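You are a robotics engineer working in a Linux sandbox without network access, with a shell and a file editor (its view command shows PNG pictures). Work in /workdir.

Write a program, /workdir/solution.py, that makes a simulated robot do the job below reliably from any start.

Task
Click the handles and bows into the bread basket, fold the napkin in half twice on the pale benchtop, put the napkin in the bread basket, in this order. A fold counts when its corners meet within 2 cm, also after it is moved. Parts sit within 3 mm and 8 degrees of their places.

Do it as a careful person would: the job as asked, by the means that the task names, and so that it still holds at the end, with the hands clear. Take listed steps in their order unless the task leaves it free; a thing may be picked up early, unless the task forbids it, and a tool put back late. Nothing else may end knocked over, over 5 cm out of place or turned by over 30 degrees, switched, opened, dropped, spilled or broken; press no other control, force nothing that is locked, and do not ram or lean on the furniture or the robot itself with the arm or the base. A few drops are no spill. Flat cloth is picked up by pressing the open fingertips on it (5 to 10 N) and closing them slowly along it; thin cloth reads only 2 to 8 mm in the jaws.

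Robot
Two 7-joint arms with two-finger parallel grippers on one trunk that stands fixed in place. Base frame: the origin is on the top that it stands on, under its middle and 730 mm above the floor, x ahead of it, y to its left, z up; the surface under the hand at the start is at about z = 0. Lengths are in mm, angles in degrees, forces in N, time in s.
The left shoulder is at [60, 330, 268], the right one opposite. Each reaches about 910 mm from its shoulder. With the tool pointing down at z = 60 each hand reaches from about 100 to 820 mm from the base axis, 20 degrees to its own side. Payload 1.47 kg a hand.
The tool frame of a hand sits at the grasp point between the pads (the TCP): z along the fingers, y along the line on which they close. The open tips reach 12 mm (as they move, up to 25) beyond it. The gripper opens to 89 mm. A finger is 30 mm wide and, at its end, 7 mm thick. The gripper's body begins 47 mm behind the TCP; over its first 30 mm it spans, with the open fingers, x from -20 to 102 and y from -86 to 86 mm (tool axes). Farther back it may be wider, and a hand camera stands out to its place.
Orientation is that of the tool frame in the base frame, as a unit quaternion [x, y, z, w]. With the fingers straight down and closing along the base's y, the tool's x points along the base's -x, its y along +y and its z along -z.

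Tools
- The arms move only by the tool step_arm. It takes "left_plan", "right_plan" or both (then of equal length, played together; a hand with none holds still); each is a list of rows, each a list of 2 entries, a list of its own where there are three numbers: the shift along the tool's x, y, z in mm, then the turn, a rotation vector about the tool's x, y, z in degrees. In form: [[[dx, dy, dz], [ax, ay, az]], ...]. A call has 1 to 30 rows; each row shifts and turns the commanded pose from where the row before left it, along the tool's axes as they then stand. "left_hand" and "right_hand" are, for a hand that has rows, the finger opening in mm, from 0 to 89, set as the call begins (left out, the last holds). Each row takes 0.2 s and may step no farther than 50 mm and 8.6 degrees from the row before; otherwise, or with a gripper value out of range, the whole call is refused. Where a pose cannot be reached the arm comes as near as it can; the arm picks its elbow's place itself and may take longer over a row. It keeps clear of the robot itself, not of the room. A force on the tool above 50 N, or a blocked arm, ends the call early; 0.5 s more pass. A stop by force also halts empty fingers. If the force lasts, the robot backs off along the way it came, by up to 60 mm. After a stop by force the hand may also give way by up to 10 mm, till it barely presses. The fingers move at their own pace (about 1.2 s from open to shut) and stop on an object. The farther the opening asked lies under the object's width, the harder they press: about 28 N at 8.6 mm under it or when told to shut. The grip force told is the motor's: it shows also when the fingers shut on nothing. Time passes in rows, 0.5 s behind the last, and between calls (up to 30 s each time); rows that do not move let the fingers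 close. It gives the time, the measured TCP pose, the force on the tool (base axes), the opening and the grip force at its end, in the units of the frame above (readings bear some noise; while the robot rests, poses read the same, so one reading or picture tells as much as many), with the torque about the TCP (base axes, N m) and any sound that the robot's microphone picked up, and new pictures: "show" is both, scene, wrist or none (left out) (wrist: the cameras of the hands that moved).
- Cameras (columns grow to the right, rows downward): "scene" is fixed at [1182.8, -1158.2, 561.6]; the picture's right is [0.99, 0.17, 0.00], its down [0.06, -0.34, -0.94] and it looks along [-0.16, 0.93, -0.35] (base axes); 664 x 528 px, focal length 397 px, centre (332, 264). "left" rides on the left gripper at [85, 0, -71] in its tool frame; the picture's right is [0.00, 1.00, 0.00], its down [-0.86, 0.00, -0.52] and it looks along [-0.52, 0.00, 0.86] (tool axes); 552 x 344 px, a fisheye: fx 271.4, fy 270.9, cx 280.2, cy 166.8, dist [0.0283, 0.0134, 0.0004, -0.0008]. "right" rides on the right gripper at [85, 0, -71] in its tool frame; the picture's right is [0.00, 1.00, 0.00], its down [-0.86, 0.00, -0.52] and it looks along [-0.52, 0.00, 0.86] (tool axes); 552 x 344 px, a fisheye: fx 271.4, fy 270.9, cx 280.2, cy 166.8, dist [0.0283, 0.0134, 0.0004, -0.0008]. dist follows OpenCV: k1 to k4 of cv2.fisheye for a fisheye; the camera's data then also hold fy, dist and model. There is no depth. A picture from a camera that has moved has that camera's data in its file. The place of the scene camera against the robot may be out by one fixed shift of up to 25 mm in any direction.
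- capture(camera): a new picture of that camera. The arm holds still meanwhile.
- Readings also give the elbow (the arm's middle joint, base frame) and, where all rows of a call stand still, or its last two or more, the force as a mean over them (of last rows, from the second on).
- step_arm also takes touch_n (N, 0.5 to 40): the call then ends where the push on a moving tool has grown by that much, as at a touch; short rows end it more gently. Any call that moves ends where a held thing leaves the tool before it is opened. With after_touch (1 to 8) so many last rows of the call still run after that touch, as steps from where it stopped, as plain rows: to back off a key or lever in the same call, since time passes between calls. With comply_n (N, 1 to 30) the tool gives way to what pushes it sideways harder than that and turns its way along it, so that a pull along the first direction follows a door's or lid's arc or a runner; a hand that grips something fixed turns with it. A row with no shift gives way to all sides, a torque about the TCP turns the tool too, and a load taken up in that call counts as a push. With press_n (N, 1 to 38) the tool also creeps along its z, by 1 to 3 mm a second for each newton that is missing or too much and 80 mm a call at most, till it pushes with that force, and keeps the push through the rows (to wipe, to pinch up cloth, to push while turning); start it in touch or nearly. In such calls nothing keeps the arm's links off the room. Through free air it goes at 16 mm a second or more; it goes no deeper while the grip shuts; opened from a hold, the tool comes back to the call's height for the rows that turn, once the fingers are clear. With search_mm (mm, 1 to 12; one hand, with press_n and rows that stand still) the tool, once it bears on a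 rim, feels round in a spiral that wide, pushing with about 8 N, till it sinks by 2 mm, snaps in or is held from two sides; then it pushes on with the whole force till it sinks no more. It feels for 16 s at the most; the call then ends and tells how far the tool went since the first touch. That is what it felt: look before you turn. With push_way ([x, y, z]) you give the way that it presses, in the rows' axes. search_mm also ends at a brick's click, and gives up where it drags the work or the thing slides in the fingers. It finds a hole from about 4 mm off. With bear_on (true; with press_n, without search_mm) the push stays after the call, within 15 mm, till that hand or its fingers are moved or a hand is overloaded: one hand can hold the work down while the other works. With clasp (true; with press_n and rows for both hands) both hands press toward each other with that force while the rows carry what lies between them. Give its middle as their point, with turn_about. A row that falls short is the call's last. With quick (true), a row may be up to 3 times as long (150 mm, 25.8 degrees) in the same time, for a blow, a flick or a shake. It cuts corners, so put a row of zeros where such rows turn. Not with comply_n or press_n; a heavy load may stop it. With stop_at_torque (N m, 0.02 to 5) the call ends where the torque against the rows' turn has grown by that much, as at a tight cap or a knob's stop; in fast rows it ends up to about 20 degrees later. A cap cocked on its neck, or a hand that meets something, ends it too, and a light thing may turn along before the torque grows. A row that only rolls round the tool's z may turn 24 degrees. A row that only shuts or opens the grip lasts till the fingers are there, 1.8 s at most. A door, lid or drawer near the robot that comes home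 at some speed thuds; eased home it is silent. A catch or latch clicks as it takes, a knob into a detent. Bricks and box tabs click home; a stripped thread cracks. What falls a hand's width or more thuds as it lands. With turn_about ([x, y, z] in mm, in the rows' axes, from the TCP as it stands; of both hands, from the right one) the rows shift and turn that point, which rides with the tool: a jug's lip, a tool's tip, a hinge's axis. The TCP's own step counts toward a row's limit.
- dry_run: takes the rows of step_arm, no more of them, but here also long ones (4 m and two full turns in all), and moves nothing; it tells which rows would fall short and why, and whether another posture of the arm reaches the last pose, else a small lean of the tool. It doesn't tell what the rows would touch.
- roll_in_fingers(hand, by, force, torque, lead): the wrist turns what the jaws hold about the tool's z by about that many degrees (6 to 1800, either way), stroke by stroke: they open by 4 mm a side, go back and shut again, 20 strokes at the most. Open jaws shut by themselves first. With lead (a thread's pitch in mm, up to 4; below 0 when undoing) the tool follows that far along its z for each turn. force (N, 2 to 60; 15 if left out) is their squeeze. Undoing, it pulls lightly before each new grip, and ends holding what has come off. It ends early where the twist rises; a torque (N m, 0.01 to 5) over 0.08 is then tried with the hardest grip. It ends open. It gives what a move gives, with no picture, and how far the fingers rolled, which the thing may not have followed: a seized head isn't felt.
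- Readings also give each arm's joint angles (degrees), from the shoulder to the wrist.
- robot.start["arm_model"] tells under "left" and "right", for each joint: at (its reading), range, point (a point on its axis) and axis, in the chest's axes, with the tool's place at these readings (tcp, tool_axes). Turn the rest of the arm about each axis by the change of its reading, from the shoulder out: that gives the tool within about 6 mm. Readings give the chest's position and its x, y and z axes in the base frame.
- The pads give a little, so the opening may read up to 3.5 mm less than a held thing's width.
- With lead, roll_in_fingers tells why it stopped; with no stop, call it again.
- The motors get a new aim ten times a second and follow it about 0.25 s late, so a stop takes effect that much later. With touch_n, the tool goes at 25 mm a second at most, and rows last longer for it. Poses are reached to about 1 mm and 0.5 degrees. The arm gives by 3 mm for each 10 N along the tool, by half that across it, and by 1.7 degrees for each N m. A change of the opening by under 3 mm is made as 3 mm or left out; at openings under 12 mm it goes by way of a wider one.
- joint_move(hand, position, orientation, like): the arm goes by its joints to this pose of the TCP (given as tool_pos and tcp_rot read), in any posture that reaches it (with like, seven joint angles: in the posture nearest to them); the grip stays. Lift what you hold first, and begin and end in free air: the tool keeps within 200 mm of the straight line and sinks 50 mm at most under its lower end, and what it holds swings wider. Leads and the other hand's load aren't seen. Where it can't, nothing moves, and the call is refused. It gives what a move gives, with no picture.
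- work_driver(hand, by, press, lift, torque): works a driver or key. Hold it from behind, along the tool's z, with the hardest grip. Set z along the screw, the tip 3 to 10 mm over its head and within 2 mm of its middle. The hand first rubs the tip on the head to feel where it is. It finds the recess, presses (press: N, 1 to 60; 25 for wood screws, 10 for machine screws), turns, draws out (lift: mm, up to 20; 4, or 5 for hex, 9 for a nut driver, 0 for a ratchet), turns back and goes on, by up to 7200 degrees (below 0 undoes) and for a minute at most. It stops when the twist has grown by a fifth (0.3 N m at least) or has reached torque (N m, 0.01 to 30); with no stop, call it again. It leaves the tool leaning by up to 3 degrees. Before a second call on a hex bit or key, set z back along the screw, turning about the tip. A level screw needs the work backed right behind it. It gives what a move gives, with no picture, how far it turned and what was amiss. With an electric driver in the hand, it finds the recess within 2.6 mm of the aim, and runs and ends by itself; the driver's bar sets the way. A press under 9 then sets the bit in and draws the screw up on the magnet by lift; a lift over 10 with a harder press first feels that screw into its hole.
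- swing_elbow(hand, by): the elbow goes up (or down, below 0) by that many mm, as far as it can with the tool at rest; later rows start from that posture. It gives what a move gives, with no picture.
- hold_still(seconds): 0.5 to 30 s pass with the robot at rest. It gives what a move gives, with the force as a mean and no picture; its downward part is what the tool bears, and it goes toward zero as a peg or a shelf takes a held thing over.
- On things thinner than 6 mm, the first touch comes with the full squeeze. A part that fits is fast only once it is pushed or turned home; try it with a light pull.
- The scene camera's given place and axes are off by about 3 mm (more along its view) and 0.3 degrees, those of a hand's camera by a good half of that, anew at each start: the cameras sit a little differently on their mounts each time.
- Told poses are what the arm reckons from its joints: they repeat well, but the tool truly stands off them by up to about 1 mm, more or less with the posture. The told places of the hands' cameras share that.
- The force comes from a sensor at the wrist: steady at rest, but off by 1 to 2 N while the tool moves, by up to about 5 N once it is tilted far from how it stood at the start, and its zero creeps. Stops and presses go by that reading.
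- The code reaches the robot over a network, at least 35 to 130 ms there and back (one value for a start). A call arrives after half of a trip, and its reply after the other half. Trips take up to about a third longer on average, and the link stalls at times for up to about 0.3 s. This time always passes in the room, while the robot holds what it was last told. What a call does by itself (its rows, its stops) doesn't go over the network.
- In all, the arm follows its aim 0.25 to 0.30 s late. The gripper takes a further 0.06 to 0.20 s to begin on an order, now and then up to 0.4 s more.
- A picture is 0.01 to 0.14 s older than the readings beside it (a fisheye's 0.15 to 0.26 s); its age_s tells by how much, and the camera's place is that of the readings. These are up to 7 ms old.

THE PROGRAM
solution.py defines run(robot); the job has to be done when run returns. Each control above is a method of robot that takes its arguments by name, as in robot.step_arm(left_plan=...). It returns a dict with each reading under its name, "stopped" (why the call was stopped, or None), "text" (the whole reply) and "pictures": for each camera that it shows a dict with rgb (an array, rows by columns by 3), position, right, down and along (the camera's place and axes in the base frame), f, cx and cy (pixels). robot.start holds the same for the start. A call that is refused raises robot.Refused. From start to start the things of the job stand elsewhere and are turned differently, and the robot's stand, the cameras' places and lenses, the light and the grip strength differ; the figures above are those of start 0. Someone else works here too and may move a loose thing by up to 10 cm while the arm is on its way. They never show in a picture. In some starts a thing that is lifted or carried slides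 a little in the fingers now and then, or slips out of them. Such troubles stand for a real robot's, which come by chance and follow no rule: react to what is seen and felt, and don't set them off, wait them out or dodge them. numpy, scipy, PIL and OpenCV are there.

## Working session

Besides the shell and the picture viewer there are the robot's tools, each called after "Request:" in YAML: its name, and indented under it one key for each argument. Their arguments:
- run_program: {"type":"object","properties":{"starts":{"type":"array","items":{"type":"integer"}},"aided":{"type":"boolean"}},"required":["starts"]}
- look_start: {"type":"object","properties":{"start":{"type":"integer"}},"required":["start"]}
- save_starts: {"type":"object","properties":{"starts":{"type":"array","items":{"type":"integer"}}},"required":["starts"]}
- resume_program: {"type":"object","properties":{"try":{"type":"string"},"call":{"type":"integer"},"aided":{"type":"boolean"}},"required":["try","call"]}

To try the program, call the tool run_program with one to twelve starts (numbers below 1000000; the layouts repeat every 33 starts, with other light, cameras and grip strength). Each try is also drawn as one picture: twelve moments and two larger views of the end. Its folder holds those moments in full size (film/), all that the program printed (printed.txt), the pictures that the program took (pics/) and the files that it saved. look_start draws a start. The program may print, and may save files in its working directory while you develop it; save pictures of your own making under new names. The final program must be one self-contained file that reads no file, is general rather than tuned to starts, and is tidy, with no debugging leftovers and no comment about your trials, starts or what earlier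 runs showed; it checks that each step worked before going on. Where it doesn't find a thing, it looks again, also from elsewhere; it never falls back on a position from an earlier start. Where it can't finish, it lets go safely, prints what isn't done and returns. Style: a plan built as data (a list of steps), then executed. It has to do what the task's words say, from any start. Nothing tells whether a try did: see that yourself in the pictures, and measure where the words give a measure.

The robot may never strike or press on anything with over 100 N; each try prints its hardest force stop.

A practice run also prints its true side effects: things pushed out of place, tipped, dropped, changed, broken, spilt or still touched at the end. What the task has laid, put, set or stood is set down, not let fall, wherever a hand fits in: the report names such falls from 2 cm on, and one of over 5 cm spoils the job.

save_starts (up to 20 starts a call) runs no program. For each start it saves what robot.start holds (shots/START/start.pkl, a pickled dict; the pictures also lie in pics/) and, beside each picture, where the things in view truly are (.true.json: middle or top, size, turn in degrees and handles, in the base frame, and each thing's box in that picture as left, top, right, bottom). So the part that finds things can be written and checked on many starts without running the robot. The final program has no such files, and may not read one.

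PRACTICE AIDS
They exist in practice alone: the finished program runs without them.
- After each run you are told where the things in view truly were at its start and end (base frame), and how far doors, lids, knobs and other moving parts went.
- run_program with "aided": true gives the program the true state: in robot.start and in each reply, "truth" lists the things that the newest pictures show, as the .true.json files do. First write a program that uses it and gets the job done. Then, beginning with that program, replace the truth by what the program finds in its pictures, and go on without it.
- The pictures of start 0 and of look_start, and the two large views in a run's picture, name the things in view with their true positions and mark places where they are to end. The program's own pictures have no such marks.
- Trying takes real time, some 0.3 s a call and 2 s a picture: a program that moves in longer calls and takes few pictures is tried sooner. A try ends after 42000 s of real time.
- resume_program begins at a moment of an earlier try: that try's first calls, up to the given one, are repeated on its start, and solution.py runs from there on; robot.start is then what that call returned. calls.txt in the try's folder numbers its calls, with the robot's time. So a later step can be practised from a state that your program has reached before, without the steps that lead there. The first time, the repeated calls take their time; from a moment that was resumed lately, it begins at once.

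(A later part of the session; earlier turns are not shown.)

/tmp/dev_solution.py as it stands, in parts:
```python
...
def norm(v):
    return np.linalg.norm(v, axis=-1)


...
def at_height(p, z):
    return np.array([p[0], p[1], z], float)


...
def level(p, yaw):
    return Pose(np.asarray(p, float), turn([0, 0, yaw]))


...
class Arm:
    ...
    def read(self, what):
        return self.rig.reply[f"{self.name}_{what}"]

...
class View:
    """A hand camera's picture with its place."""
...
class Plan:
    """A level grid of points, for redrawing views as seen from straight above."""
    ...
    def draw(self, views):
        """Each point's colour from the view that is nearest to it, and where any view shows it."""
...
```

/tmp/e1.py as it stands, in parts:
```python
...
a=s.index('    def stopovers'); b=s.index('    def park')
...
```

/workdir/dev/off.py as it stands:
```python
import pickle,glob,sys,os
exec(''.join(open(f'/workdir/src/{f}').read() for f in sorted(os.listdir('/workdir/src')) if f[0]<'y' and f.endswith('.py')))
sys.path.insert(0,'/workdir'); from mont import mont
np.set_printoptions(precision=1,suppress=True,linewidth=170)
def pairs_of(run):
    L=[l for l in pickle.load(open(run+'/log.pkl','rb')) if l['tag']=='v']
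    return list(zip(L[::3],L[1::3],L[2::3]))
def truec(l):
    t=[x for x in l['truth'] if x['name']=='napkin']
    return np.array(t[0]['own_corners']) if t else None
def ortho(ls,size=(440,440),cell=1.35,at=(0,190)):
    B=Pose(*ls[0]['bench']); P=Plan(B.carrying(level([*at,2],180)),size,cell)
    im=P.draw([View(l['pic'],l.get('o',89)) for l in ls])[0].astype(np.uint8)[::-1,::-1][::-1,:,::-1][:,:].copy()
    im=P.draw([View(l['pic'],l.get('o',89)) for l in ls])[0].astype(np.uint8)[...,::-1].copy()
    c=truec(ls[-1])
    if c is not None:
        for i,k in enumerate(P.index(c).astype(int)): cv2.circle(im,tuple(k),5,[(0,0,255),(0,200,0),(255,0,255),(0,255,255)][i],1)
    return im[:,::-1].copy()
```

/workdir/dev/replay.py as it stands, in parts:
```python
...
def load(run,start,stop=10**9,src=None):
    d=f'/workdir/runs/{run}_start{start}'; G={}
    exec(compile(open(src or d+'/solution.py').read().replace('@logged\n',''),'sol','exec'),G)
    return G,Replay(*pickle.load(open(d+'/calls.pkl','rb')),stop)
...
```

```bash
cd /workdir; grep -l "pinch 58" runs/*/log.txt runs/*/printed.txt 2>/dev/null | tr '\n' ' '; ls runs | sed 's/_.*//' | sort -n | uniq | tail -32 | tr '\n' ' '
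```

```text
runs/116_start101/log.txt runs/116_start104/log.txt runs/116_start106/log.txt runs/116_start142/log.txt runs/116_start149/log.txt runs/118_start162/log.txt runs/119_start117/log.txt runs/119_start136/log.txt runs/121_start125/log.txt runs/115_start17/printed.txt 095 096 097 098 099 100 101 102 103 104 105 106 107 108 109 110 111 112 113 114 115 116 117 118 119 120 121 122 123 124 125 126 
```

```bash
cd /workdir && for f in runs/116_start101/log.txt runs/116_start104/log.txt runs/116_start106/log.txt runs/116_start142/log.txt runs/116_start149/log.txt runs/118_start162/log.txt runs/119_start117/log.txt runs/119_start136/log.txt runs/121_start125/log.txt runs/115_start17/printed.txt; do echo == $f; grep -B1 -A6 "pinch 58" $f | grep -E "NAP|pinch 58|hanging|landed|let go" | sed 's/ n[0-9]* / /; s/area.*rect//' | cut -c1-150 | head -7; done
```

```text
== runs/116_start101/log.txt
  NAP t343 [[-74,97,1],[5,25,1],[-33,53,1],[-25,131,3]] d[107,60,60,48,111,79]  [201,190]
   pinch 58 [('r', 'c3:132', '[107,130]', 2.7)]
   hanging t366 [[362,43,1],[393,94,39],[380,34,21],[310,47,14]] d[71,28,53,64,99,71]
   landed t371 [[366,123,6],[413,203,6],[382,164,10],[309,160,7]] d[92,44,68,50,112,74]
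   let go [('r', 2.7, 0)]
  NAP t386 [[366,123,6],[413,203,6],[382,162,9],[309,160,7]] d[93,42,68,52,113,74]  [194,199]
== runs/116_start104/log.txt
  NAP t737 [[-21,30,1],[-25,32,4],[-28,32,17],[-21,27,11]] d[5,17,10,13,9,10]  [162,160]
   pinch 58 [('r', 'c0:143', '[98,110]', 4.9)]
   hanging t762 [[361,61,1],[359,48,5],[367,37,16],[365,36,20]] d[14,29,31,17,20,5]
   landed t767 [[369,152,6],[371,155,10],[372,160,21],[374,167,13]] d[6,17,17,12,12,10]
   let go [('r', 4.9, 0)]
  NAP t781 [[369,152,6],[372,155,10],[372,160,21],[374,167,12]] d[6,17,17,12,12,11]  [163,159]
== runs/116_start106/log.txt
  NAP t404 [[-42,29,2],[-12,7,1],[-13,5,2],[-14,20,1]] d[37,37,30,2,14,15]  [173,168]
   pinch 58 [('r', 'c3:140', '[95,108]', 9.3)]
   hanging t426 [[348,47,1],[381,43,24],[386,45,26],[340,65,1]] d[41,45,19,5,52,55]
   landed t430 [[366,154,7],[392,178,6],[393,177,6],[356,152,6]] d[36,36,10,2,45,45]
   let go [('r', 3.8, 0)]
  NAP t446 [[367,154,7],[392,178,6],[393,177,6],[357,153,6]] d[35,35,10,2,44,44]  [181,158]
== runs/116_start142/log.txt
  NAP t376 [[-35,113,1],[-25,115,1],[-3,27,2],[22,38,12]] d[10,92,96,91,91,29]  [168,186]
   pinch 58 [('r', 'c3:121', '[95,134]', 3.2)]
   hanging t402 [[294,69,6],[332,72,1],[361,113,47],[357,14,11]] d[39,91,84,68,64,105]
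   landed t407 [[320,138,14],[343,133,10],[344,161,18],[359,147,25]] d[24,34,41,29,26,21]
   let go [('r', 3.5, 0)]
  NAP t422 [[320,137,13],[342,133,8],[344,159,18],[360,145,22]] d[22,32,41,28,26,21]  [156,166]
== runs/116_start149/log.txt
  NAP t404 [[-63,39,3],[-60,39,2],[-55,35,1],[-64,37,4]] d[3,9,2,6,5,10]  [161,161]
   pinch 58 [('l', 'c2:145', '[65,116]', 4.7)]
   hanging t430 [[360,36,22],[358,37,20],[365,51,17],[361,8,31]] d[3,17,29,16,31,45]
   landed t435 [[376,168,8],[370,166,8],[373,165,6],[375,167,11]] d[6,5,3,4,6,6]
   let go [('l', 4.7, 0)]
  NAP t452 [[376,167,8],[370,165,8],[373,164,6],[376,166,11]] d[6,5,3,4,7,6]  [162,159]
== runs/118_start162/log.txt
  NAP t1196 [[79,22,1],[88,39,3],[81,37,1],[61,24,1]] d[19,15,18,8,31,24]  [170,162]
   pinch 58 [('r', 'c3:136', '[-56,95]', 7.6)]
   hanging t1224 [[246,54,16],[267,57,2],[271,59,1],[308,78,47]] d[25,30,73,5,64,62]
   landed t1229 [[241,167,6],[262,151,8],[263,149,6],[281,153,6]] d[26,28,42,3,19,18]
   let go [('r', 2.8, 0)]
  NAP t1245 [[241,168,6],[262,151,8],[263,149,6],[281,153,6]] d[27,29,43,3,19,18]  [169,168]
== runs/119_start117/log.txt
  NAP t1103 [[-6,10,1],[1,27,6],[-17,11,1],[-12,8,6]] d[19,11,8,25,23,8]  [162,162]
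   pinch 58 [('r', 'c1:127', '[110,93]', 6.0)]
   hanging t1129 [[365,73,1],[347,57,12],[363,57,6],[345,44,16]] d[26,17,38,17,14,24]
   landed t1133 [[370,150,6],[356,165,11],[366,152,9],[343,154,14]] d[21,5,28,17,17,24]
   let go [('r', 5.5, 0)]
  NAP t1148 [[370,150,6],[356,165,10],[366,151,9],[344,153,14]] d[21,5,27,17,17,23]  [159,156]
== runs/119_start136/log.txt
  NAP t1829 [[-30,20,1],[-33,24,1],[-63,21,1],[-66,21,5]] d[5,33,36,30,33,5]  [160,160]
   pinch 58 [('r', 'c1:117', '[59,96]', 8.1)]
   hanging t1854 [[374,58,24],[378,55,27],[373,52,28],[368,37,24]] d[6,7,22,6,21,16]
   landed t1859 [[371,169,6],[374,170,6],[371,169,7],[365,166,11]] d[3,1,8,3,11,8]
   let go [('r', 4.4, 0)]
  NAP t1873 [[371,169,6],[374,170,6],[371,168,7],[366,165,11]] d[3,1,8,4,11,7]  [160,155]
== runs/121_start125/log.txt
  NAP t2266 [[82,22,2],[82,21,2],[82,24,1],[82,26,1]] d[1,2,4,3,4,1]  [162,161]
   pinch 58 [('r', 'c3:147', '[5,151]', 10.5)]
   hanging t2289 [[381,48,33],[375,55,28],[366,59,13],[364,62,8]] d[10,27,33,18,24,6]
   landed t2293 [[378,176,6],[376,177,6],[367,165,7],[366,162,6]] d[2,15,18,14,17,4]
   let go [('r', 9.9, 0)]
  NAP t2306 [[377,175,6],[376,177,6],[367,165,7],[366,162,6]] d[2,14,17,14,17,4]  [170,153]
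== runs/115_start17/printed.txt
   pinch 58 [('l', 'c2:140', '[68,119]', 4.5)]
   let go [('l', 4.5, 0)]
  NAP t324 [[375,158,11],[362,162,8],[367,169,8],[370,160,9]] d[14,14,6,9,8,10]  [167,164]
```

```bash
cd /workdir && for s in runs/121_start*; do echo ${s#runs/121_start} $(grep -E "VAR|FOLD2|GATE True" $s/log.txt | awk '{ if ($1=="VAR") printf "%s %s/%s; ",$2,$3,$4; else if ($1=="FOLD2") printf "=> %s %s | ",$2,$3; else printf "GO " }'); done; grep -A7 "GATE True" runs/121_start125/log.txt runs/121_start146/log.txt runs/121_start149/log.txt runs/121_start163/log.txt -h | grep -E "taut|NAP" | sed 's/ n[0-9]* / /; s/area.*rect//' | cut -c1-130
```

```text
112
125 C 13.6/3.1; D 4.3/2.8; GO => 19 False | E 3.1/3.1; GO => 4 True |
129 F 73.5/66.8;
136 C 2.8/9.7; D 2.8/2.3; E 2.1/2.8; F 7.1/8.7; G 3.2/6.0; B 3.9/2.8; GO
146 E 3.6/3.6; GO => 7 True | F 72.9/63.6;
149 D 2.9/3.2; E 9.4/4.3; F 68.0/71.3; G 3.6/3.6; GO => 22 False |
150 C 6.4/22.0; D 3.2/2.8; E 3.2/2.4;
152 F 72.4/69.2;
155 E 2.0/2.3;
158 D 3.2/4.3; E 3.2/3.2;
160
163 G 3.1/5.3; GO => 23 False | B 3.1/2.4; GO => 24 False | C 3.6/3.6; GO
   taut 133>147 [4.0, 2.8]
  NAP t1519 [[68,20,4],[54,30,1],[49,21,1],[51,17,2]] d[17,19,17,10,14,5]  [172,162]
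   taut 133>137 [3.1, 3.1]
  NAP t2244 [[82,22,2],[82,21,2],[82,24,1],[82,26,1]] d[1,2,4,3,4,1]  [163,160]
   taut 125>136 [2.7, 4.4]
  NAP t1343 [[94,28,1],[91,27,1],[92,21,2],[91,23,3]] d[3,7,6,6,4,2]  [159,161]
   taut 125>130 [3.6, 3.6]
  NAP t2060 [[84,34,2],[90,46,1],[92,55,1],[92,54,2]] d[13,22,22,9,8,1]  [159,167]
   taut 136>141 [3.1, 2.9]
  NAP t1033 [[86,55,1],[81,52,1],[98,36,1],[103,52,1]] d[6,22,16,23,22,17]  [172,170]
   taut 134>145 [3.1, 2.4]
  NAP t1481 [[95,43,1],[89,49,2],[79,31,1],[77,28,3]] d[8,20,23,21,24,4]  [164,172]
   taut 132>140 [3.6, 3.1]
```

```bash
cd /workdir && cat nl.sh; sed -n '/^NAPKIN/,$p' runs/121_start160/log.txt | grep -E "NAP|==|seen|setback|done" | sed 's/ n[0-9]* / /; s/ d\[[^]]*\]//; s/rect.*//; s/np.float64//g' | tr -d "'" | awk '/NAP/{printf "\n"}{printf "%s",$0}' | sed 's/  */ /g; s/, /,/g' | cut -c1-235
```

```text
#!/bin/bash
r=$1; shift
for s in "$@"; do echo "=== $s"; sed -n '/^NAPKIN/,$p' runs/${r}_start$s/log.txt | grep -v "let go\|^done\|^NAPKIN" | sed "s/^ *//; s/, /,/g; s/'//g" | cut -c1-170; done

NAPKIN 901.9 [[567,150,0],[98,614,0]]
 NAP t909 [[-73,157,1],[-50,223,1],[59,432,1],[-95,293,1]] area 0.31 seen [(c2:2,0.98),(c3:2,0.96),(c0:1,0.89)] None == draw_out
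 NAP t1099 [[-120,16,34],[-65,152,3],[46,398,1],[-124,243,1]] area 0.58 seen [(c2:4,0.97)] None == put_down
 NAP t1123 [[-130,16,1],[-65,153,7],[46,398,1],[-124,243,1]] area 0.59 seen [(c0:4,0.93),(c3:114,0.91)] None == hang_by_pair
 NAP t1217 [[180,271,93],[112,84,8],[-166,220,13],[-1,198,7]] area 0.66 seen [(c1:1,0.98),(c2:2,0.96),(c2:133,0.91)] (310,True,False) == hang_on
 NAP t1267 [[116,272,8],[-139,280,15],[-110,36,1],[172,135,1]] area 0.78 == put_down
 NAP t1291 [[117,273,8],[-142,280,2],[-110,36,1],[172,135,1]] area 0.81 seen [(c2:1,0.99),(c3:20,0.95),(c1:23,0.93)] (309,False,False) == hang_by_hem
 NAP t1365 [[188,52,13],[-116,26,2],[-151,237,1],[161,207,2]] area 0.83 seen [(c1:1,0.97),(c2:50,0.97),(c3:78,0.95),(c2:7,0.94)] None == draw_aside
 NAP t1409 [[173,32,1],[-137,16,1],[-165,226,1],[144,188,1]] area 0.83 seen [(c1:2,0.98),(c0:2,0.98),(c2:52,0.96),(c3:78,0.95),(c2:7,0.94)] (315,True,True) == hang_by_pair
 NAP t1470 [[169,285,12],[-139,277,6],[-143,18,1],[171,26,1]] area 0.92 == put_down
 NAP t1493 [[171,289,6],[-139,279,8],[-143,18,1],[171,26,1]] area 0.97 seen [(c2:1,0.98),(c3:1,0.97),(c1:28,0.96),(c0:25,0.95)] (316,True,True) == hang_by_hem
 NAP t1562 [[163,22,1],[-147,23,1],[-153,233,7],[160,236,3]] area 0.89 seen [(c1:1,0.98),(c3:49,0.96),(c2:49,0.95),(c0:5,0.95),(c2:61,0.91)] (306,False,True) == hang_by_pair == hang_by_side
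 NAP t1618 [[135,22,1],[143,278,13],[-68,299,23],[-75,31,1]] area 0.80 == put_downsetback (spread the napkin): the napkin would not open out == put_down
 NAP t1648 [[135,22,1],[143,282,12],[-68,302,23],[-75,31,1]] area 0.83 seen [(c0:2,0.98),(c3:55,0.95),(c2:61,0.95),(c1:25,0.94)] None == draw_aside
 NAP t1689 [[162,19,1],[155,276,12],[-55,285,23],[-46,17,1]] area 0.82 seen [(c0:2,0.97),(c2:59,0.96),(c3:53,0.96),(c1:23,0.93)] None == hang_by_pair
 NAP t1764 [[138,273,21],[137,33,1],[-71,34,3],[-70,290,9]] area 0.78 == put_down
 NAP t1791 [[140,290,12],[137,33,1],[-71,34,3],[-68,295,13]] area 0.81 seen [(c1:2,0.98),(c2:53,0.97),(c0:27,0.95),(c3:59,0.91)] None == draw_aside
 NAP t1830 [[156,275,12],[158,19,1],[-50,17,3],[-53,278,13]] area 0.81 seen [(c1:1,0.98),(c2:53,0.97),(c0:26,0.94)] None == hang_by_pair
 NAP t1895 [[157,38,5],[136,273,7],[-89,269,28],[-48,32,1]] area 0.79 == put_down
 NAP t1912 [[157,38,5],[135,274,7],[-82,308,21],[-48,32,1]] area 0.80 seen [(c0:2,0.98),(c3:52,0.96),(c1:38,0.94)] None == draw_aside
 NAP t1958 [[107,1,3],[117,236,7],[-90,298,24],[-112,21,9]] area 0.81 seen [(c1:40,0.95)] None == hang_by_pair == hang_by_side
 NAP t2037 [[169,330,28],[-119,337,9],[-99,48,4],[195,71,23]] area 0.88 == put_down
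 NAP t2058 [[132,342,1],[-119,338,9],[-99,48,3],[196,71,23]] area 0.89 seen [(c2:1,0.98),(c1:1,0.95),(c0:4,0.9)] None == draw_aside
 NAP t2106 [[153,329,2],[-146,317,17],[-142,18,1],[169,24,1]] area 1.03 seen [(c3:2,0.98),(c2:3,0.97),(c0:2,0.95),(c1:6,0.95)] (311,True,True) == hang_by_pair
 NAP t2164 [[166,32,1],[-143,31,1],[-145,280,17],[167,278,2]] area 0.92 == put_downsetback (spread the napkin): the napkin would not open out == put_down
 NAP t2189 [[166,32,1],[-143,31,1],[-147,291,3],[164,276,4]] area 0.95 seen [(c0:2,0.97),(c2:25,0.97),(c1:1,0.96),(c3:24,0.94)] (311,True,True) == hang_by_hem
 NAP t2265 [[165,240,2],[-145,241,2],[-146,30,2],[164,25,1]] area 0.89 seen [(c3:1,0.98),(c2:3,0.98),(c0:50,0.97),(c1:51,0.97)] (313,True,True)done: spread the napkin
 NAP t2335 [[162,26,1],[-149,25,1],[-150,25,2],[163,21,1]] area 0.54 done: fold the napkin in half
```

```bash
cd /workdir && sed -n '/VAR F/,$p' runs/121_start129/log.txt | sed "s/^ *//; s/, /,/g; s/'//g" | cut -c1-200 | head -24; cat /tmp/j7.py; cat dev/ts.py | head -30 | cut -c1-250
```

```text
VAR F 73.5 66.8 t1098
GATE False
let go [(l,73.5,0),(r,66.8,1)]
!! step_arm 1106.4 stopped in row 4 (right hand): the held thing left the tool; the commanded pose is now the measured one
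== smooth
setback (fold it in half again): the napkin is nowhere to be seen
let go [(l,2.7,1)]
== put_down
NAP t1238 n136 [[182,325,7],[211,283,19],[229,273,14],[210,237,16]] d[52,70,93,21,46,41] area 0.15 rect [149,117]
seen [] None
pinch 32 [(l,c3:77,[141,203],1.7)]
== dangle
NAP t1271 n139 [[9,180,1],[-62,147,1],[4,106,1],[37,172,4]] d[78,74,29,78,102,74] area 0.26 rect [142,231]
seen [(c2:1,0.98),(c1:1,0.96)] None
pinch 32 [(r,c2:31,[1,137],2.1)]
pair span 193 [0,0] [1.7,2.1]
taut 193>248 [1.7,2.1]
!! step_arm 1302.6 stopped in row 5 (left hand): the held thing left the tool; the commanded pose is now the measured one
setback (spread the napkin): the napkin has left the fingers
let go [(r,2.1,30)]
== put_down
NAP t1327 n142 [[32,141,2],[-28,144,4],[-144,288,1],[24,122,4]] d[60,229,21,185,56,236] area 0.25 rect [139,257]
seen [(c1:2,0.98),(c2:16,0.92)] None
pinch 32 [(l,c1:28,[-4,159],1.3)]
import sys
src=open('/workdir/dev/mocknap.py').read().split("for n in map")[0]
exec(src)
for n in map(int,sys.argv[1:]):
    m,rig,scene=mock(n); B=rig.bench; N=NapkinWork(scene); rig.flip_cost=6; print('layout',n)
    for front in rig.arms:
        for ang in (-8,0,8):
            mid=B.carrying(level([8,100,0],ang)); best=None
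            for w in (0,30,45,60,75,90):
                paths,_=N.way_across(mid,135,front,w); s=rig.strain(paths)+w/15
                if best is None or s<best[0]: best=s,w,paths
            s,w,paths=best
            o=f'  {front.name} {ang} w{w} {s:.1f} '
            for a in rig.arms:
                st=a.posture(*paths[a])[1]
                o+=a.name[0]+(str(np.degrees(st)[:6,6].round().astype(int).tolist()) if st else 'none')
            if not np.isfinite(s) and all(a.posture(*paths[a])[1] for a in rig.arms):
                o+=' gaps '+str([round(gap(*[a.balls(a.posture(*paths[a])[1][i]) for a in rig.arms])) for i in range(7)])
            print(o)
class TrueScene:
    def __init__(self,rig,T,handles=False):
        self.rig=rig; self.basket=true_basket(T) if any('centre' in t for t in find(T,'bread basket')) else rig.bench.carrying(level([310,215,0],0)); b=find(T,'handle board'); self.board=level(at_height(b[0]['centre'],0),b[0]['yaw']) if b else rig.be
        self.napkin_at=np.array(find(T,'napkin')[0]['centre'],float) if find(T,'napkin') else rig.bench.to_base([0,330,0]); self.yaw=heading(rig.bench.R[:,0]); self.area=rig.bench
        k=self.basket
        self.boxes=[Box(self.board.lifted_to(11),(130,60,11))]+[Box(k.carrying(level(turn([0,0,a])@[117.5,0,23],a)),(7.5,125,23)) for a in(0,90,180,270)]
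        self.boxes+=[Box(k.carrying(level([x,0,73],0)),(7,47,28)) for x in(-117.5,117.5)]+[Box(k.carrying(level([0,117.5,54],0)),(95,11,9))]
        rig.boxes=self.boxes
    def forget_heap(self): pass
    def find_basket(self): pass
    def places(self,*f): return [at_height(p,0) for p in f]+list(self.rig.bench.to_base(LOOKOUTS))
    def basket_gap(self,p): return np.abs(self.basket.to_own(p)[...,:2]).max(-1)-125
def fullstart(robot):
    rig=Rig(robot); T=robot.start['truth']; rig.bench=true_bench(T); import sys; sys.stdout=open('log.txt','w',buffering=1)
    cap=robot.capture
    def see(arm):
        r=cap(camera=arm.name); rig.truth=r.get('truth'); rig.pic=r['pictures'][arm.name]; keep(rig,'v',o=arm.opening); return View(rig.pic,arm.opening)
    rig.see=see
    return rig,TrueScene(rig,T)
def which(rig,p):
    if not find(rig.truth,"napkin"): return "?"
    c=tc(rig); d=apart(c,p); return f'c{d.argmin()}:{d.min():.0f}'
def rescene(robot,bench=(559,36,135)):
    robot.start.setdefault('arm_model',MODEL); r=robot.hold_still(seconds=0.5); r.pop('pictures',None); robot.start.update(r)
    rig=Rig(robot); B=rig.bench=level([*bench[:2],0],bench[2]); k=B.to_base([310,215,23])
    T=[dict(name='bread basket',centre=k,yaw=bench[2])]; cap=robot.capture
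    def see(arm):
        r=cap(camera=arm.name); rig.truth=r.get('truth'); rig.pic=r['pictures'][arm.name]; keep(rig,'v',o=arm.opening); return View(rig.pic,arm.opening)
    rig.see=see
    return rig,TrueScene(rig,T)
```

```bash
cd /workdir && cat src/d_view.py src/e_napsee.py; ls runs/121_start125 runs/121_start125/pics | head -20; ls runs/121_start125/pics | wc -l; grep -h -E "FOLD2|BASKET" runs/121_start{125,146,149,163}/log.txt
```

```text
# ---------------------------------------------------------------- pictures

CAMERA = Pose(np.array([85, 0, -71]), np.array([[0, -0.857, -0.515], [1, 0, 0], [0, -0.515, 0.857]]))      # in the tool frame


class View:
    """A hand camera's picture with its place."""

    def __init__(self, picture, opening, mount=level([0, 0, 0], 0)):
        self.rgb = picture["rgb"].astype(np.float32)
        self.eye = Pose(np.array(picture["position"], float),
                        np.transpose([picture["right"], picture["down"], picture["along"]])).carrying(mount)
        self.focal = np.array([picture["f"], picture.get("fy", picture["f"])])
        self.centre = np.array([picture["cx"], picture["cy"]])
        self.dist = picture["dist"]
        self.tones = np.dstack([log_ratio(self.rgb, 1, 2), np.log(self.rgb.mean(-1) + 6)])      # warmth and brightness
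        self.free = np.ones(self.rgb.shape[:2], np.float32)      # where the hand itself isn't in the way
        half, tip, tool = opening / 2, tip_depth(opening), self.eye.carrying(CAMERA.inverse())
        finger = [(x, y, z) for x in (-16, 16) for y, z in ((half, tip), (half + 8, tip), (half, -40), (half + 20, -25))]
        knuckle = [(x, y, z) for x in (-22, 22) for y, z in ((half, -28), (half + 20, -30), (0, -50), (52 + opening / 3, -58), (0, -70))]
        for part, side in itertools.product((finger, knuckle), (1, -1)):
            self.hide(tool.to_base(np.multiply(part, [1, side, 1])))

    def hide(self, points):
        """Leaves out the part of the picture that some points span."""
        hull = cv2.convexHull(self.pixels(points).astype(np.int32))
        cv2.polylines(cv2.fillPoly(self.free, [hull], 0), [hull], True, 0, 10)

    def spread(self, angle):
        return 1 + sum(k * angle ** (2 * i + 2) for i, k in enumerate(self.dist))

    def pixels(self, points):
        own = self.eye.to_own(points)
        off = norm(own[..., :2]) + 1e-9
        angle = np.arctan2(off, own[..., 2])
        return self.centre + self.focal * own[..., :2] * (angle * self.spread(angle) / off)[..., None]

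    def rays(self, pixels):
        flat = (np.asarray(pixels, float) - self.centre) / self.focal
        off = angle = norm(flat) + 1e-9
        for _ in range(6):
            angle = off / self.spread(angle)
        own = np.concatenate([flat * (np.sin(angle) / off)[..., None], np.cos(angle)[..., None]], -1)
        return own @ self.eye.R.T

    def on_level(self, pixels, z):
        rays = self.rays(pixels)
        return self.eye.p + rays * ((z - self.eye.p[2]) / np.minimum(rays[..., 2:], -1e-3))

    def sample(self, points, image=None):
        """The picture's values at a grid of points; zero outside it."""
        at = self.pixels(points).astype(np.float32)
        return cv2.remap(self.rgb if image is None else image, at[..., 0], at[..., 1], cv2.INTER_LINEAR)

    def shows(self, points):
        return self.sample(points, self.free).min() > 0.9


class Plan:
    """A level grid of points, for redrawing views as seen from straight above."""

    def __init__(self, frame, size, cell):
        self.frame, self.cell = frame, cell
        self.half = np.array(size) / 2
        x, y = np.meshgrid(*(np.arange(-h, h + cell / 2, cell) for h in self.half))
        self.points = frame.to_base(np.dstack([x, y, 0 * x]))

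    def place(self, column_row):
        flat = np.asarray(column_row, float) * self.cell - self.half
        return self.frame.to_base(np.concatenate([flat, 0 * flat[..., :1]], -1))

    def index(self, points):
        return (self.frame.to_own(points)[..., :2] + self.half) / self.cell

    def disc(self, radius):
        size = 2 * round(radius / self.cell) + 1
        return cv2.getStructuringElement(cv2.MORPH_ELLIPSE, (size, size))

    def grow(self, mask, radius):
        change = cv2.dilate if radius > 0 else cv2.erode
        return change(mask.astype(np.uint8), self.disc(abs(radius))) > 0

    def draw(self, views):
        """Each point's colour from the view that is nearest to it, and where any view shows it."""
        rgb, best = np.zeros(self.points.shape, np.float32), np.full(self.points.shape[:2], np.inf)
        for view in views:
            far = np.where(view.sample(self.points, view.free) > 0.99, norm(self.points - view.eye.p), np.inf)
            rgb[far < best] = view.sample(self.points)[far < best]
            best = np.minimum(best, far)
        return rgb, np.isfinite(best)


def log_ratio(rgb, over, under):
    return np.log((rgb[..., over] + 6) / (rgb[..., under] + 6))


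def blur(image, sigma):
    return cv2.GaussianBlur(np.asarray(image, np.float32), (0, 0), sigma)


def largest(mask):
    labels, count = ndimage.label(mask)
    return labels == 1 + np.argmax(np.bincount(labels.ravel(), minlength=2)[1:]) if count else mask


# ---------------------------------------------------------------- seeing the napkin

NAPKIN = 306              # its side
CHECKS = 32               # of its gingham, along a side
CHECK = NAPKIN / CHECKS


class Corner(NamedTuple):
    p: np.ndarray
    inward: float         # heading of the line that halves it
    parity: int           # neighbouring corners differ in it
    score: float


class Cloth:
    """The napkin's outline and corners, as some views show them."""

    def __init__(self, views, frame, size=(620, 620), cell=1.5):
        self.plan = plan = Plan(frame.lifted_to(2), size, cell)
        rgb, self.seen = plan.draw(views)
        blue = blur(log_ratio(rgb, 2, 0), 0.7)
        dots = np.where(plan.grow(self.seen, -4), blur(blue, 2.5 / cell) - blur(blue, 7 / cell), 0)
        lit = rgb.sum(-1) > 0.22 * np.median(rgb.sum(-1)[self.seen])
        dots = lit & (dots > 0.07) & (blue > np.median(blue[self.seen]) + 0.05) & (log_ratio(rgb, 2, 1) > -0.05)
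        dots &= ~plan.grow(log_ratio(rgb, 0, 1) > np.median(log_ratio(rgb, 0, 1)[self.seen]) + 0.3, 7)
        core = largest(plan.grow(plan.grow(plan.grow(dots, 14), -26), 12))
        if core.sum() * cell ** 2 < 6000:
            raise Setback("the napkin is not in view")
        ring = plan.grow(core, 45) & ~plan.grow(core, 20) & self.seen & lit
        bench, dark = np.median(blue[ring]), np.percentile(blue[core], 88)
        self.tone = np.where(self.seen & lit & plan.grow(core, 25), (blue - bench) / (dark - bench), 0).clip(0, 1.1)
        pale = np.percentile(self.tone[plan.grow(core, -5)], 12)
        mask = largest(plan.grow(plan.grow((self.tone > max(0.55 * pale, 0.07)) | core, -3), 3))
        self.mask = ndimage.binary_fill_holes(plan.grow(plan.grow(mask, 8), -8))
        contour = max(cv2.findContours(self.mask.astype(np.uint8), cv2.RETR_EXTERNAL, cv2.CHAIN_APPROX_NONE)[0], key=len)
        self.outline = plan.place(contour[:, 0])
        self.area = self.mask.sum() * cell ** 2
        self.cover = self.area / NAPKIN ** 2
        self.middle = plan.points[self.mask].mean(0)
        unseen = plan.grow(~np.pad(self.seen[1:-1, 1:-1], 1), 8)
        self.cut = self.outline[self.values(unseen, self.outline) > 0]      # where the views end before the napkin does

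    def values(self, image, points):
        column, row = np.moveaxis(self.plan.index(points), -1, 0)
        return ndimage.map_coordinates(image.astype(float), [row, column], order=1)

    def count_checks(self, start, end):
        """Points along the weave, and a count that goes up by one with each check and is whole on the lines between them."""
        along = np.arange(apart(start, end))
        band = level(start, heading(end - start)).to_base(np.dstack(np.broadcast_arrays(along[:, None], np.arange(-9, 10), 0)))
        tone = self.values(self.tone, band).mean(1)[5:-5]
        wave = (tone - ndimage.gaussian_filter1d(tone, CHECK)) * np.exp(-1j * np.pi * along[5:-5] / CHECK)
        phase = np.unwrap(np.angle(ndimage.gaussian_filter1d(wave, CHECK, mode="constant")))
        return band[:, 9], along / CHECK + np.pad(phase[7:-7], 12, mode="edge") / np.pi + 0.5

    def centre_line_end(self, corner, neighbour):
        """The point of the centre line, by the count of the checks, near the side that leaves a hem at this corner."""
        along = unit(neighbour.p - corner.p)
        depth = np.cross(UP, along) * np.sign(np.cross(along, way(corner.inward))[2])
        rim = self.outline[apart(self.outline, corner.p + NAPKIN / 2 * depth).argmin()]
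        start = corner.p + 22 * along
        points, count = self.count_checks(start, start + 190 * unit(at_height(rim - corner.p, 0)))
        return points[np.abs(count - round(count[0]) - CHECKS / 2).argmin()]

    def halfway(self, point, yaw):
        """The point on the line between checks that halves the napkin along a heading through a point."""
        line = point + np.outer(range(-200, 200), way(yaw))
        points, count = self.count_checks(*line[self.values(self.mask, line) > 0.5][[0, -1]])
        return points[np.abs(count - round(count[[0, -1]].mean())).argmin()]

    def tips(self):
        """The points of the outline that jut out."""
        reach = apart(self.outline, self.middle)
        return self.outline[reach == ndimage.maximum_filter1d(reach, 60, mode="wrap")]

    def rectangle(self, yaw):
        """The pose and size of the tightest rectangle round the napkin, with its x axis near a heading."""
        def extent(angle):
            own = level([0, 0, 0], angle).to_own(self.outline)[:, :2]
            return np.percentile(own, 4, 0), np.percentile(own, 96, 0)

        angle = min(yaw + np.arange(-45, 45, 0.5), key=lambda angle: np.subtract(*extent(angle)).prod())
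        low, high = extent(angle)
        return level(turn([0, 0, angle]) @ at_height((low + high) / 2, 0), angle), high - low

    def pinch_near(self, point):
        """A pinch near a point of the rim, with its ridge along the weave; where there is room, well clear of all hems."""
        for depth in (40, 22):
            inner = self.plan.points[self.plan.grow(self.mask, -depth)]
            if len(inner):
                p = inner[apart(inner, point).argmin()]
                if apart(p, point) < 1.7 * depth:
                    break
        down, across = np.gradient(blur(self.tone, 1))
        near = apart(self.plan.points, p) < 22
        weave = np.degrees(np.angle(((across + 1j * down)[near] ** 4).sum())) / 4 + heading(self.plan.frame.R[:, 0])
        rim = heading(self.outline[apart(self.outline, p).argmin()] - p) + 90
        return Pinch(at_height(p, 0), rim + wrap(weave - rim, 90))

    def corners(self):
        """The places where the outline and the checks look like a corner of the napkin, best first."""
        plan, reach = self.plan, round(30 / self.plan.cell)
        image = (np.sqrt(self.tone) * 0.5 + self.mask * 0.25 + self.tone * 0.25).astype(np.float32)
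        x, y = np.meshgrid(*[np.arange(-reach, reach + 1) * plan.cell] * 2)
        best, kind = np.zeros(image.shape, np.float32), np.zeros(image.shape + (2,), int)
        padded = np.pad(image, reach)
        for angle, phases in itertools.product(range(0, 360, 8), itertools.product((0, 1), (0, 1))):
            sides = [x * way(angle + a)[0] + y * way(angle + a)[1] for a in (-45, 45)]
            a, b = ((side // CHECK + phase + 1) % 2 for side, phase in zip(sides, phases))
            model = blur((0.5 + 0.1 * (a + b) + 0.3 * a * b) * (sides[0] > 0) * (sides[1] > 0), 1.6 / plan.cell)
            weight = np.exp(-(np.hypot(sides[0] - 6, sides[1] - 6) / 21) ** 4).astype(np.float32)
            weight /= weight.sum()
            model = model - (model * weight).sum()
            if phases == (0, 0):
                mean = cv2.matchTemplate(padded, weight, cv2.TM_CCORR)
                spread = np.sqrt(np.maximum(cv2.matchTemplate(padded ** 2, weight, cv2.TM_CCORR) - mean ** 2, 0.01))
            match = cv2.matchTemplate(padded, model * weight, cv2.TM_CCORR) / spread / np.sqrt((model ** 2 * weight).sum())
            kind[match > best] = angle, sum(phases) % 2
            best = np.maximum(best, match)
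        best[~plan.grow(plan.grow(self.seen, -10) & self.mask, 8)] = 0
        peaks = np.argwhere((best == ndimage.maximum_filter(best, 2 * reach + 1)) & (best > 0.7))
        found = [Corner(plan.points[r, c], heading(plan.frame.R[:, 0]) + kind[r, c, 0], kind[r, c, 1], best[r, c]) for r, c in peaks]
        return sorted(found, key=lambda corner: -corner.score)


def meeting(eyes, points):
    """The point nearest to the lines from some eyes through some points, and how far it misses them."""
    across = [np.eye(3) - np.outer(ray, ray) for ray in unit(np.array(points) - eyes)]
    p = np.linalg.solve(sum(across), sum(A @ eye for A, eye in zip(across, eyes)))
    return p, max(norm(A @ (p - eye)) for A, eye in zip(across, eyes))


def cloth_height(views, p):
    """How high the cloth lies at a place: there its checks agree best between the views."""
    patch = Plan(level(at_height(p, 0), 0), (28, 28), 1).points

    def likeness(z):
        images = [log_ratio(view.sample(patch + z * UP), 2, 0).ravel() for view in views if view.shows(patch + z * UP)]
        matches = [unit(a - a.mean()) @ unit(b - b.mean()) for a, b in itertools.combinations(images, 2)]
        return np.mean(matches or [-1])

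    return max(range(-4, 40), key=likeness)


def agreeing(views, frame, size=(620, 620)):
    """The corners that two or more views show at the same place; the cleanest and flattest first."""
    sightings, found = [], []
    for view in views:
        with contextlib.suppress(Setback):
            sightings += [(corner, view.eye.p) for corner in Cloth([view], frame, size).corners()]
    for first, _ in sorted(sightings, key=lambda sighting: -sighting[0].score):
        same = [(corner, eye) for corner, eye in sightings if corner.parity == first.parity
                and corner.score > first.score - 0.05 and abs(wrap(corner.inward - first.inward)) < 20 and apart(corner.p, first.p) < 18]
        if len(same) > 1 and all(apart(first.p, corner.p) > 25 for corner in found):
            corners, eyes = zip(*same)
            p, miss = meeting(np.array(eyes), [corner.p for corner in corners])
            inward = first.inward + np.mean([wrap(corner.inward - first.inward) for corner in corners])
            score = np.mean([corner.score for corner in corners]) - 0.004 * max(0, p[2] - 5)
            if miss < 4 and score > 0.9:
                bulk = cloth_height(views, p + 40 * way(inward))
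                found.append(Corner(at_height(p, 0), inward, first.parity, score - 0.003 * max(0, bulk - 9)))
    return sorted(found, key=lambda corner: -corner.score)


runs/121_start125:
calls.txt
film.png
log.txt
out.pkl
printed.txt
solution.py
0
  FOLD2 19 False t1527 n136
  FOLD2 4 True t2252 n215
  BASKET 17 False t2314 n228
  FOLD2 7 True t1351 n183
  FOLD2 22 False t2068 n201
  FOLD2 23 False t1042 n120
  FOLD2 24 False t1489 n167ls: cannot access 'runs/121_start125/pics': No such file or directory
ls: cannot access 'runs/121_start125/pics': No such file or directory
```

```bash
cd /workdir && ls -la runs/1[01]*/log.pkl runs/12[0-4]*/log.pkl 2>/dev/null | awk '{printf "%s(%d) ",$9,$5/1e6}' | sed 's/runs\///g; s/\/log.pkl//g'; echo; ls -d runs/1[12]*/pics | tr '\n' ' ' | cut -c1-600; df -h /workdir /tmp | cat; du -sh runs
```

```text
102_start100(13) 102_start101(18) 102_start113(25) 102_start117(21) 102_start136(17) 102_start142(14) 102_start149(16) 102_start152(16) 107_start194(37) 108_start17(2) 109_start17(1) 114_start17(2) 115_start17(5) 116_start103(38) 116_start113(39) 116_start118(37) 116_start119(34) 116_start129(34) 116_start99(34) 117_start103(0) 117_start113(0) 117_start117(0) 117_start119(0) 118_start100(11) 118_start105(11) 118_start107(12) 118_start110(11) 118_start111(11) 118_start127(11) 118_start150(11) 122_start155(4) 123_start125(4) 124_start136(5) 
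runs/122_start155/pics runs/123_start125/pics runs/124_start136/pics runs/125_start103/pics runs/125_start107/pics runs/125_start125/pics runs/125_start136/pics runs/125_start142/pics runs/125_start146/pics runs/125_start155/pics runs/125_start160/pics runs/125_start166/pics runs/125_start182/pics runs/125_start185/pics runs/125_start99/pics runs/126_start103/pics runs/126_start113/pics runs/126_start116/pics runs/126_start117/pics runs/126_start119/pics runs/126_start125/pics runs/126_start128/pics runs/126_start142/pics runs/126_start166/pics runs/126_start99/pics 
Filesystem      Size  Used Avail Use% Mounted on
/dev/vda        252G  7.9G   74G  10% /
/dev/vda        252G  7.9G   74G  10% /
6.3G	runs
```

```bash
cd /workdir && rm -rf runs/126_start*/pics runs/126_start*/*.pkl; cat > /tmp/v.py <<'E'
exec(open('/workdir/dev/off.py').read())
L=pickle.load(open('runs/115_start17/log.pkl','rb'))
for i,l in enumerate(L):
    c=truec(l); print(i,l['tag'],None if c is None else norm(c[:,None]-c).max().round(),end='; ')
ims=[]
for l in L[-2:]:
    c=truec(l); P=Plan(level(at_height(c.mean(0),7),0),(360,360),0.6)
    ims.append(P.draw([View(l['pic'],l.get('o',0))])[0].astype(np.uint8)[...,::-1])
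cv2.imwrite('/tmp/a.png',np.hstack(ims))
E
python3 /tmp/v.py
```

```text
0 v 316.0; 1 v 316.0; 2 v 316.0; 3 v 316.0; 4 v 316.0; 5 v 316.0; 6 v 20.0; 7 v 20.0; 8 v 14.0; 9 v 14.0; 
```

View /tmp/a.png

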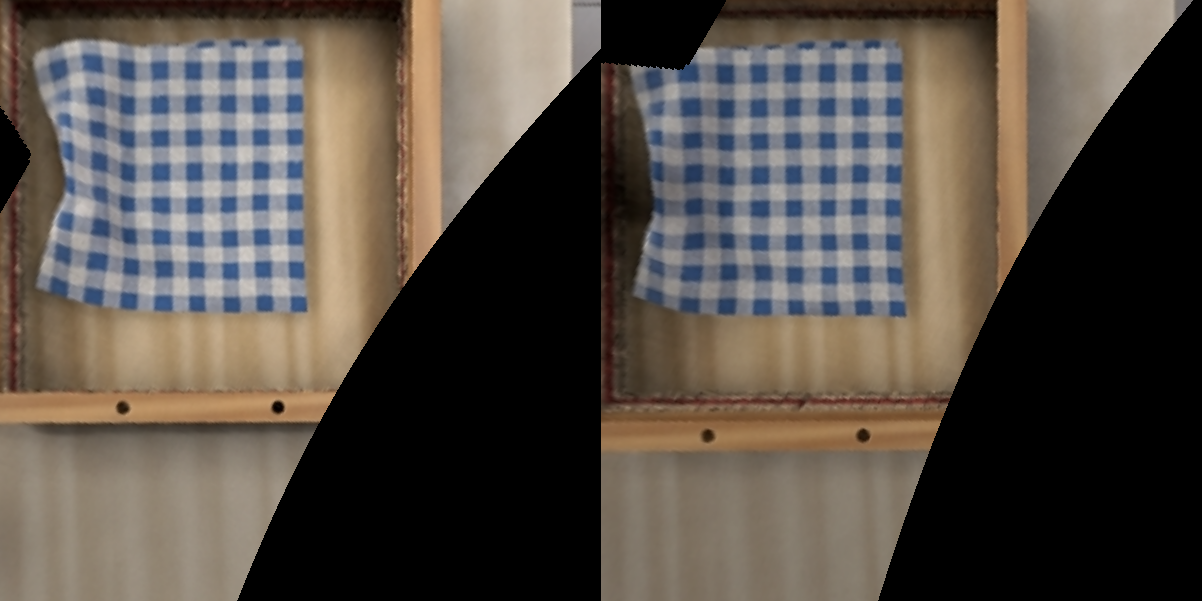

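```bash
cd /workdir && for s in 125 136 146 149 163; do echo == $s; grep -B3 -A7 "GATE True" runs/121_start$s/log.txt | grep -E "NAP|VAR|taut|hanging|landed" | sed 's/ t[0-9]* n[0-9]* / /; s/area.*rect//; s/^ *//' | cut -c1-120; done;  grep -h -B1 "^done: fold the napkin in half" runs/121_start*/log.txt | grep NAP | sed 's/ t[0-9]* n[0-9]* / /; s/area.*rect//; s/^ *//; s/ d\[[^]]*\]//'
```

```text
== 125
NAP [[-155,21,3],[155,25,2],[156,25,1],[-155,35,1]] d[310,311,14,1,311,311]  [315,156]
VAR D 4.3 2.8 t1486
taut 133>147 [4.0, 2.8]
hanging [[61,-37,-34],[54,-23,-29],[51,-27,-39],[49,-36,-39]] d[17,15,13,11,17,9]
landed [[68,21,5],[54,32,1],[49,23,1],[51,18,2]] d[18,19,17,10,14,5]
NAP [[68,20,4],[54,30,1],[49,21,1],[51,17,2]] d[17,19,17,10,14,5]  [172,162]
VAR E 3.1 3.1 t2212
taut 133>137 [3.1, 3.1]
hanging [[80,-27,-36],[76,-19,-39],[78,-18,-39],[74,-18,-38]] d[10,10,12,3,2,4]
landed [[83,21,2],[81,21,2],[82,24,1],[81,25,1]] d[2,3,4,4,4,1]
NAP [[82,22,2],[82,21,2],[82,24,1],[82,26,1]] d[1,2,4,3,4,1]  [163,160]
== 136
VAR B 3.9 2.8 t2322
taut 121>127 [3.9, 2.8]
hanging [[71,-34,-35],[66,-19,-42],[64,-17,-39],[66,-12,-32]] d[17,19,23,4,12,9]
landed [[70,17,4],[67,16,2],[63,20,1],[66,26,1]] d[4,8,10,6,10,7]
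NAP [[69,16,4],[66,14,2],[62,19,1],[65,24,1]] d[4,8,9,6,10,6]  [164,162]
== 146
VAR E 3.6 3.6 t1311
taut 125>136 [2.7, 4.4]
hanging [[78,-17,-38],[77,-18,-37],[81,-22,-41],[80,-24,-37]] d[2,7,7,7,7,5]
landed [[94,28,1],[91,27,1],[92,21,2],[91,23,3]] d[3,7,6,6,4,2]
NAP [[94,28,1],[91,27,1],[92,21,2],[91,23,3]] d[3,7,6,6,4,2]  [159,161]
== 149
VAR G 3.6 3.6 t2029
taut 125>130 [3.6, 3.6]
hanging [[74,-18,-28],[87,-32,-10],[80,-8,-10],[82,-21,-12]] d[26,21,18,25,12,13]
landed [[84,35,2],[90,46,1],[91,55,1],[92,54,2]] d[13,21,21,9,8,2]
NAP [[84,34,2],[90,46,1],[92,55,1],[92,54,2]] d[13,22,22,9,8,1]  [159,167]
== 163
VAR G 3.1 5.3 t1000
taut 136>141 [3.1, 2.9]
hanging [[88,-18,-10],[83,-18,-11],[98,-23,-25],[103,-24,-5]] d[5,19,17,21,21,21]
landed [[86,55,1],[81,52,1],[98,36,1],[103,52,1]] d[6,22,16,23,22,17]
NAP [[86,55,1],[81,52,1],[98,36,1],[103,52,1]] d[6,22,16,23,22,17]  [172,170]
VAR B 3.1 2.4 t1448
taut 134>145 [3.1, 2.4]
hanging [[87,-37,-26],[79,-27,-22],[70,-34,-37],[67,-39,-39]] d[13,20,24,19,24,6]
landed [[95,43,1],[89,50,2],[79,31,1],[77,29,2]] d[9,20,23,21,24,3]
NAP [[95,43,1],[89,49,2],[79,31,1],[77,28,3]] d[8,20,23,21,24,4]  [164,172]
VAR C 3.6 3.6 t2080
taut 132>140 [3.6, 3.1]
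hanging [[91,-33,-21],[87,-32,-25],[95,-25,-20],[83,-31,-20]] d[6,10,8,12,6,14]
landed [[94,38,7],[91,37,6],[99,42,3],[87,37,7]] d[2,8,6,10,4,14]
NAP [[-152,24,1],[162,26,1],[167,24,1],[-145,21,10]]  [318,158]
NAP [[-155,21,3],[155,25,2],[156,25,1],[-155,35,1]]  [315,156]
NAP [[-156,27,2],[-156,28,1],[159,25,2],[156,25,2]]  [315,156]
NAP [[143,23,8],[141,24,5],[-169,23,1],[-160,23,2]]  [320,157]
NAP [[-145,22,1],[162,22,2],[173,21,1],[-141,21,1]]  [319,159]
NAP [[-146,22,2],[-143,23,1],[170,23,1],[164,20,1]]  [318,158]
NAP [[166,25,3],[159,23,2],[-152,25,1],[-149,24,1]]  [320,158]
NAP [[-141,19,1],[168,22,1],[175,23,1],[-138,20,1]]  [319,161]
NAP [[162,25,1],[152,28,1],[-159,21,1],[-147,20,2]]  [321,158]
NAP [[-161,31,1],[-154,27,1],[155,24,3],[152,20,1]]  [318,156]
NAP [[150,25,1],[150,25,5],[-161,23,3],[-150,41,9]]  [316,158]
NAP [[-147,23,2],[166,21,2],[166,21,1],[-148,23,1]]  [318,159]
NAP [[-138,24,1],[176,26,4],[172,26,5],[-133,21,2]]  [318,159]
NAP [[-133,21,1],[181,21,6],[181,26,1],[-131,24,1]]  [319,158]
NAP [[-140,25,1],[174,26,3],[175,28,3],[-137,24,3]]  [319,157]
NAP [[159,25,1],[-151,33,15],[-155,29,19],[156,24,1]]  [320,160]
NAP [[156,27,1],[-154,33,14],[-156,28,18],[154,23,1]]  [320,158]
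NAP [[162,26,1],[-149,25,1],[-150,25,2],[163,21,1]]  [319,158]
NAP [[166,24,3],[162,27,1],[-150,23,1],[-143,23,2]]  [319,159]
NAP [[-150,28,1],[164,24,1],[163,21,1],[-145,29,14]]  [319,159]
NAP [[-153,26,3],[160,22,1],[166,24,1],[-148,27,2]]  [321,157]
NAP [[-152,27,3],[164,24,1],[164,20,1],[-145,28,4]]  [319,155]
```

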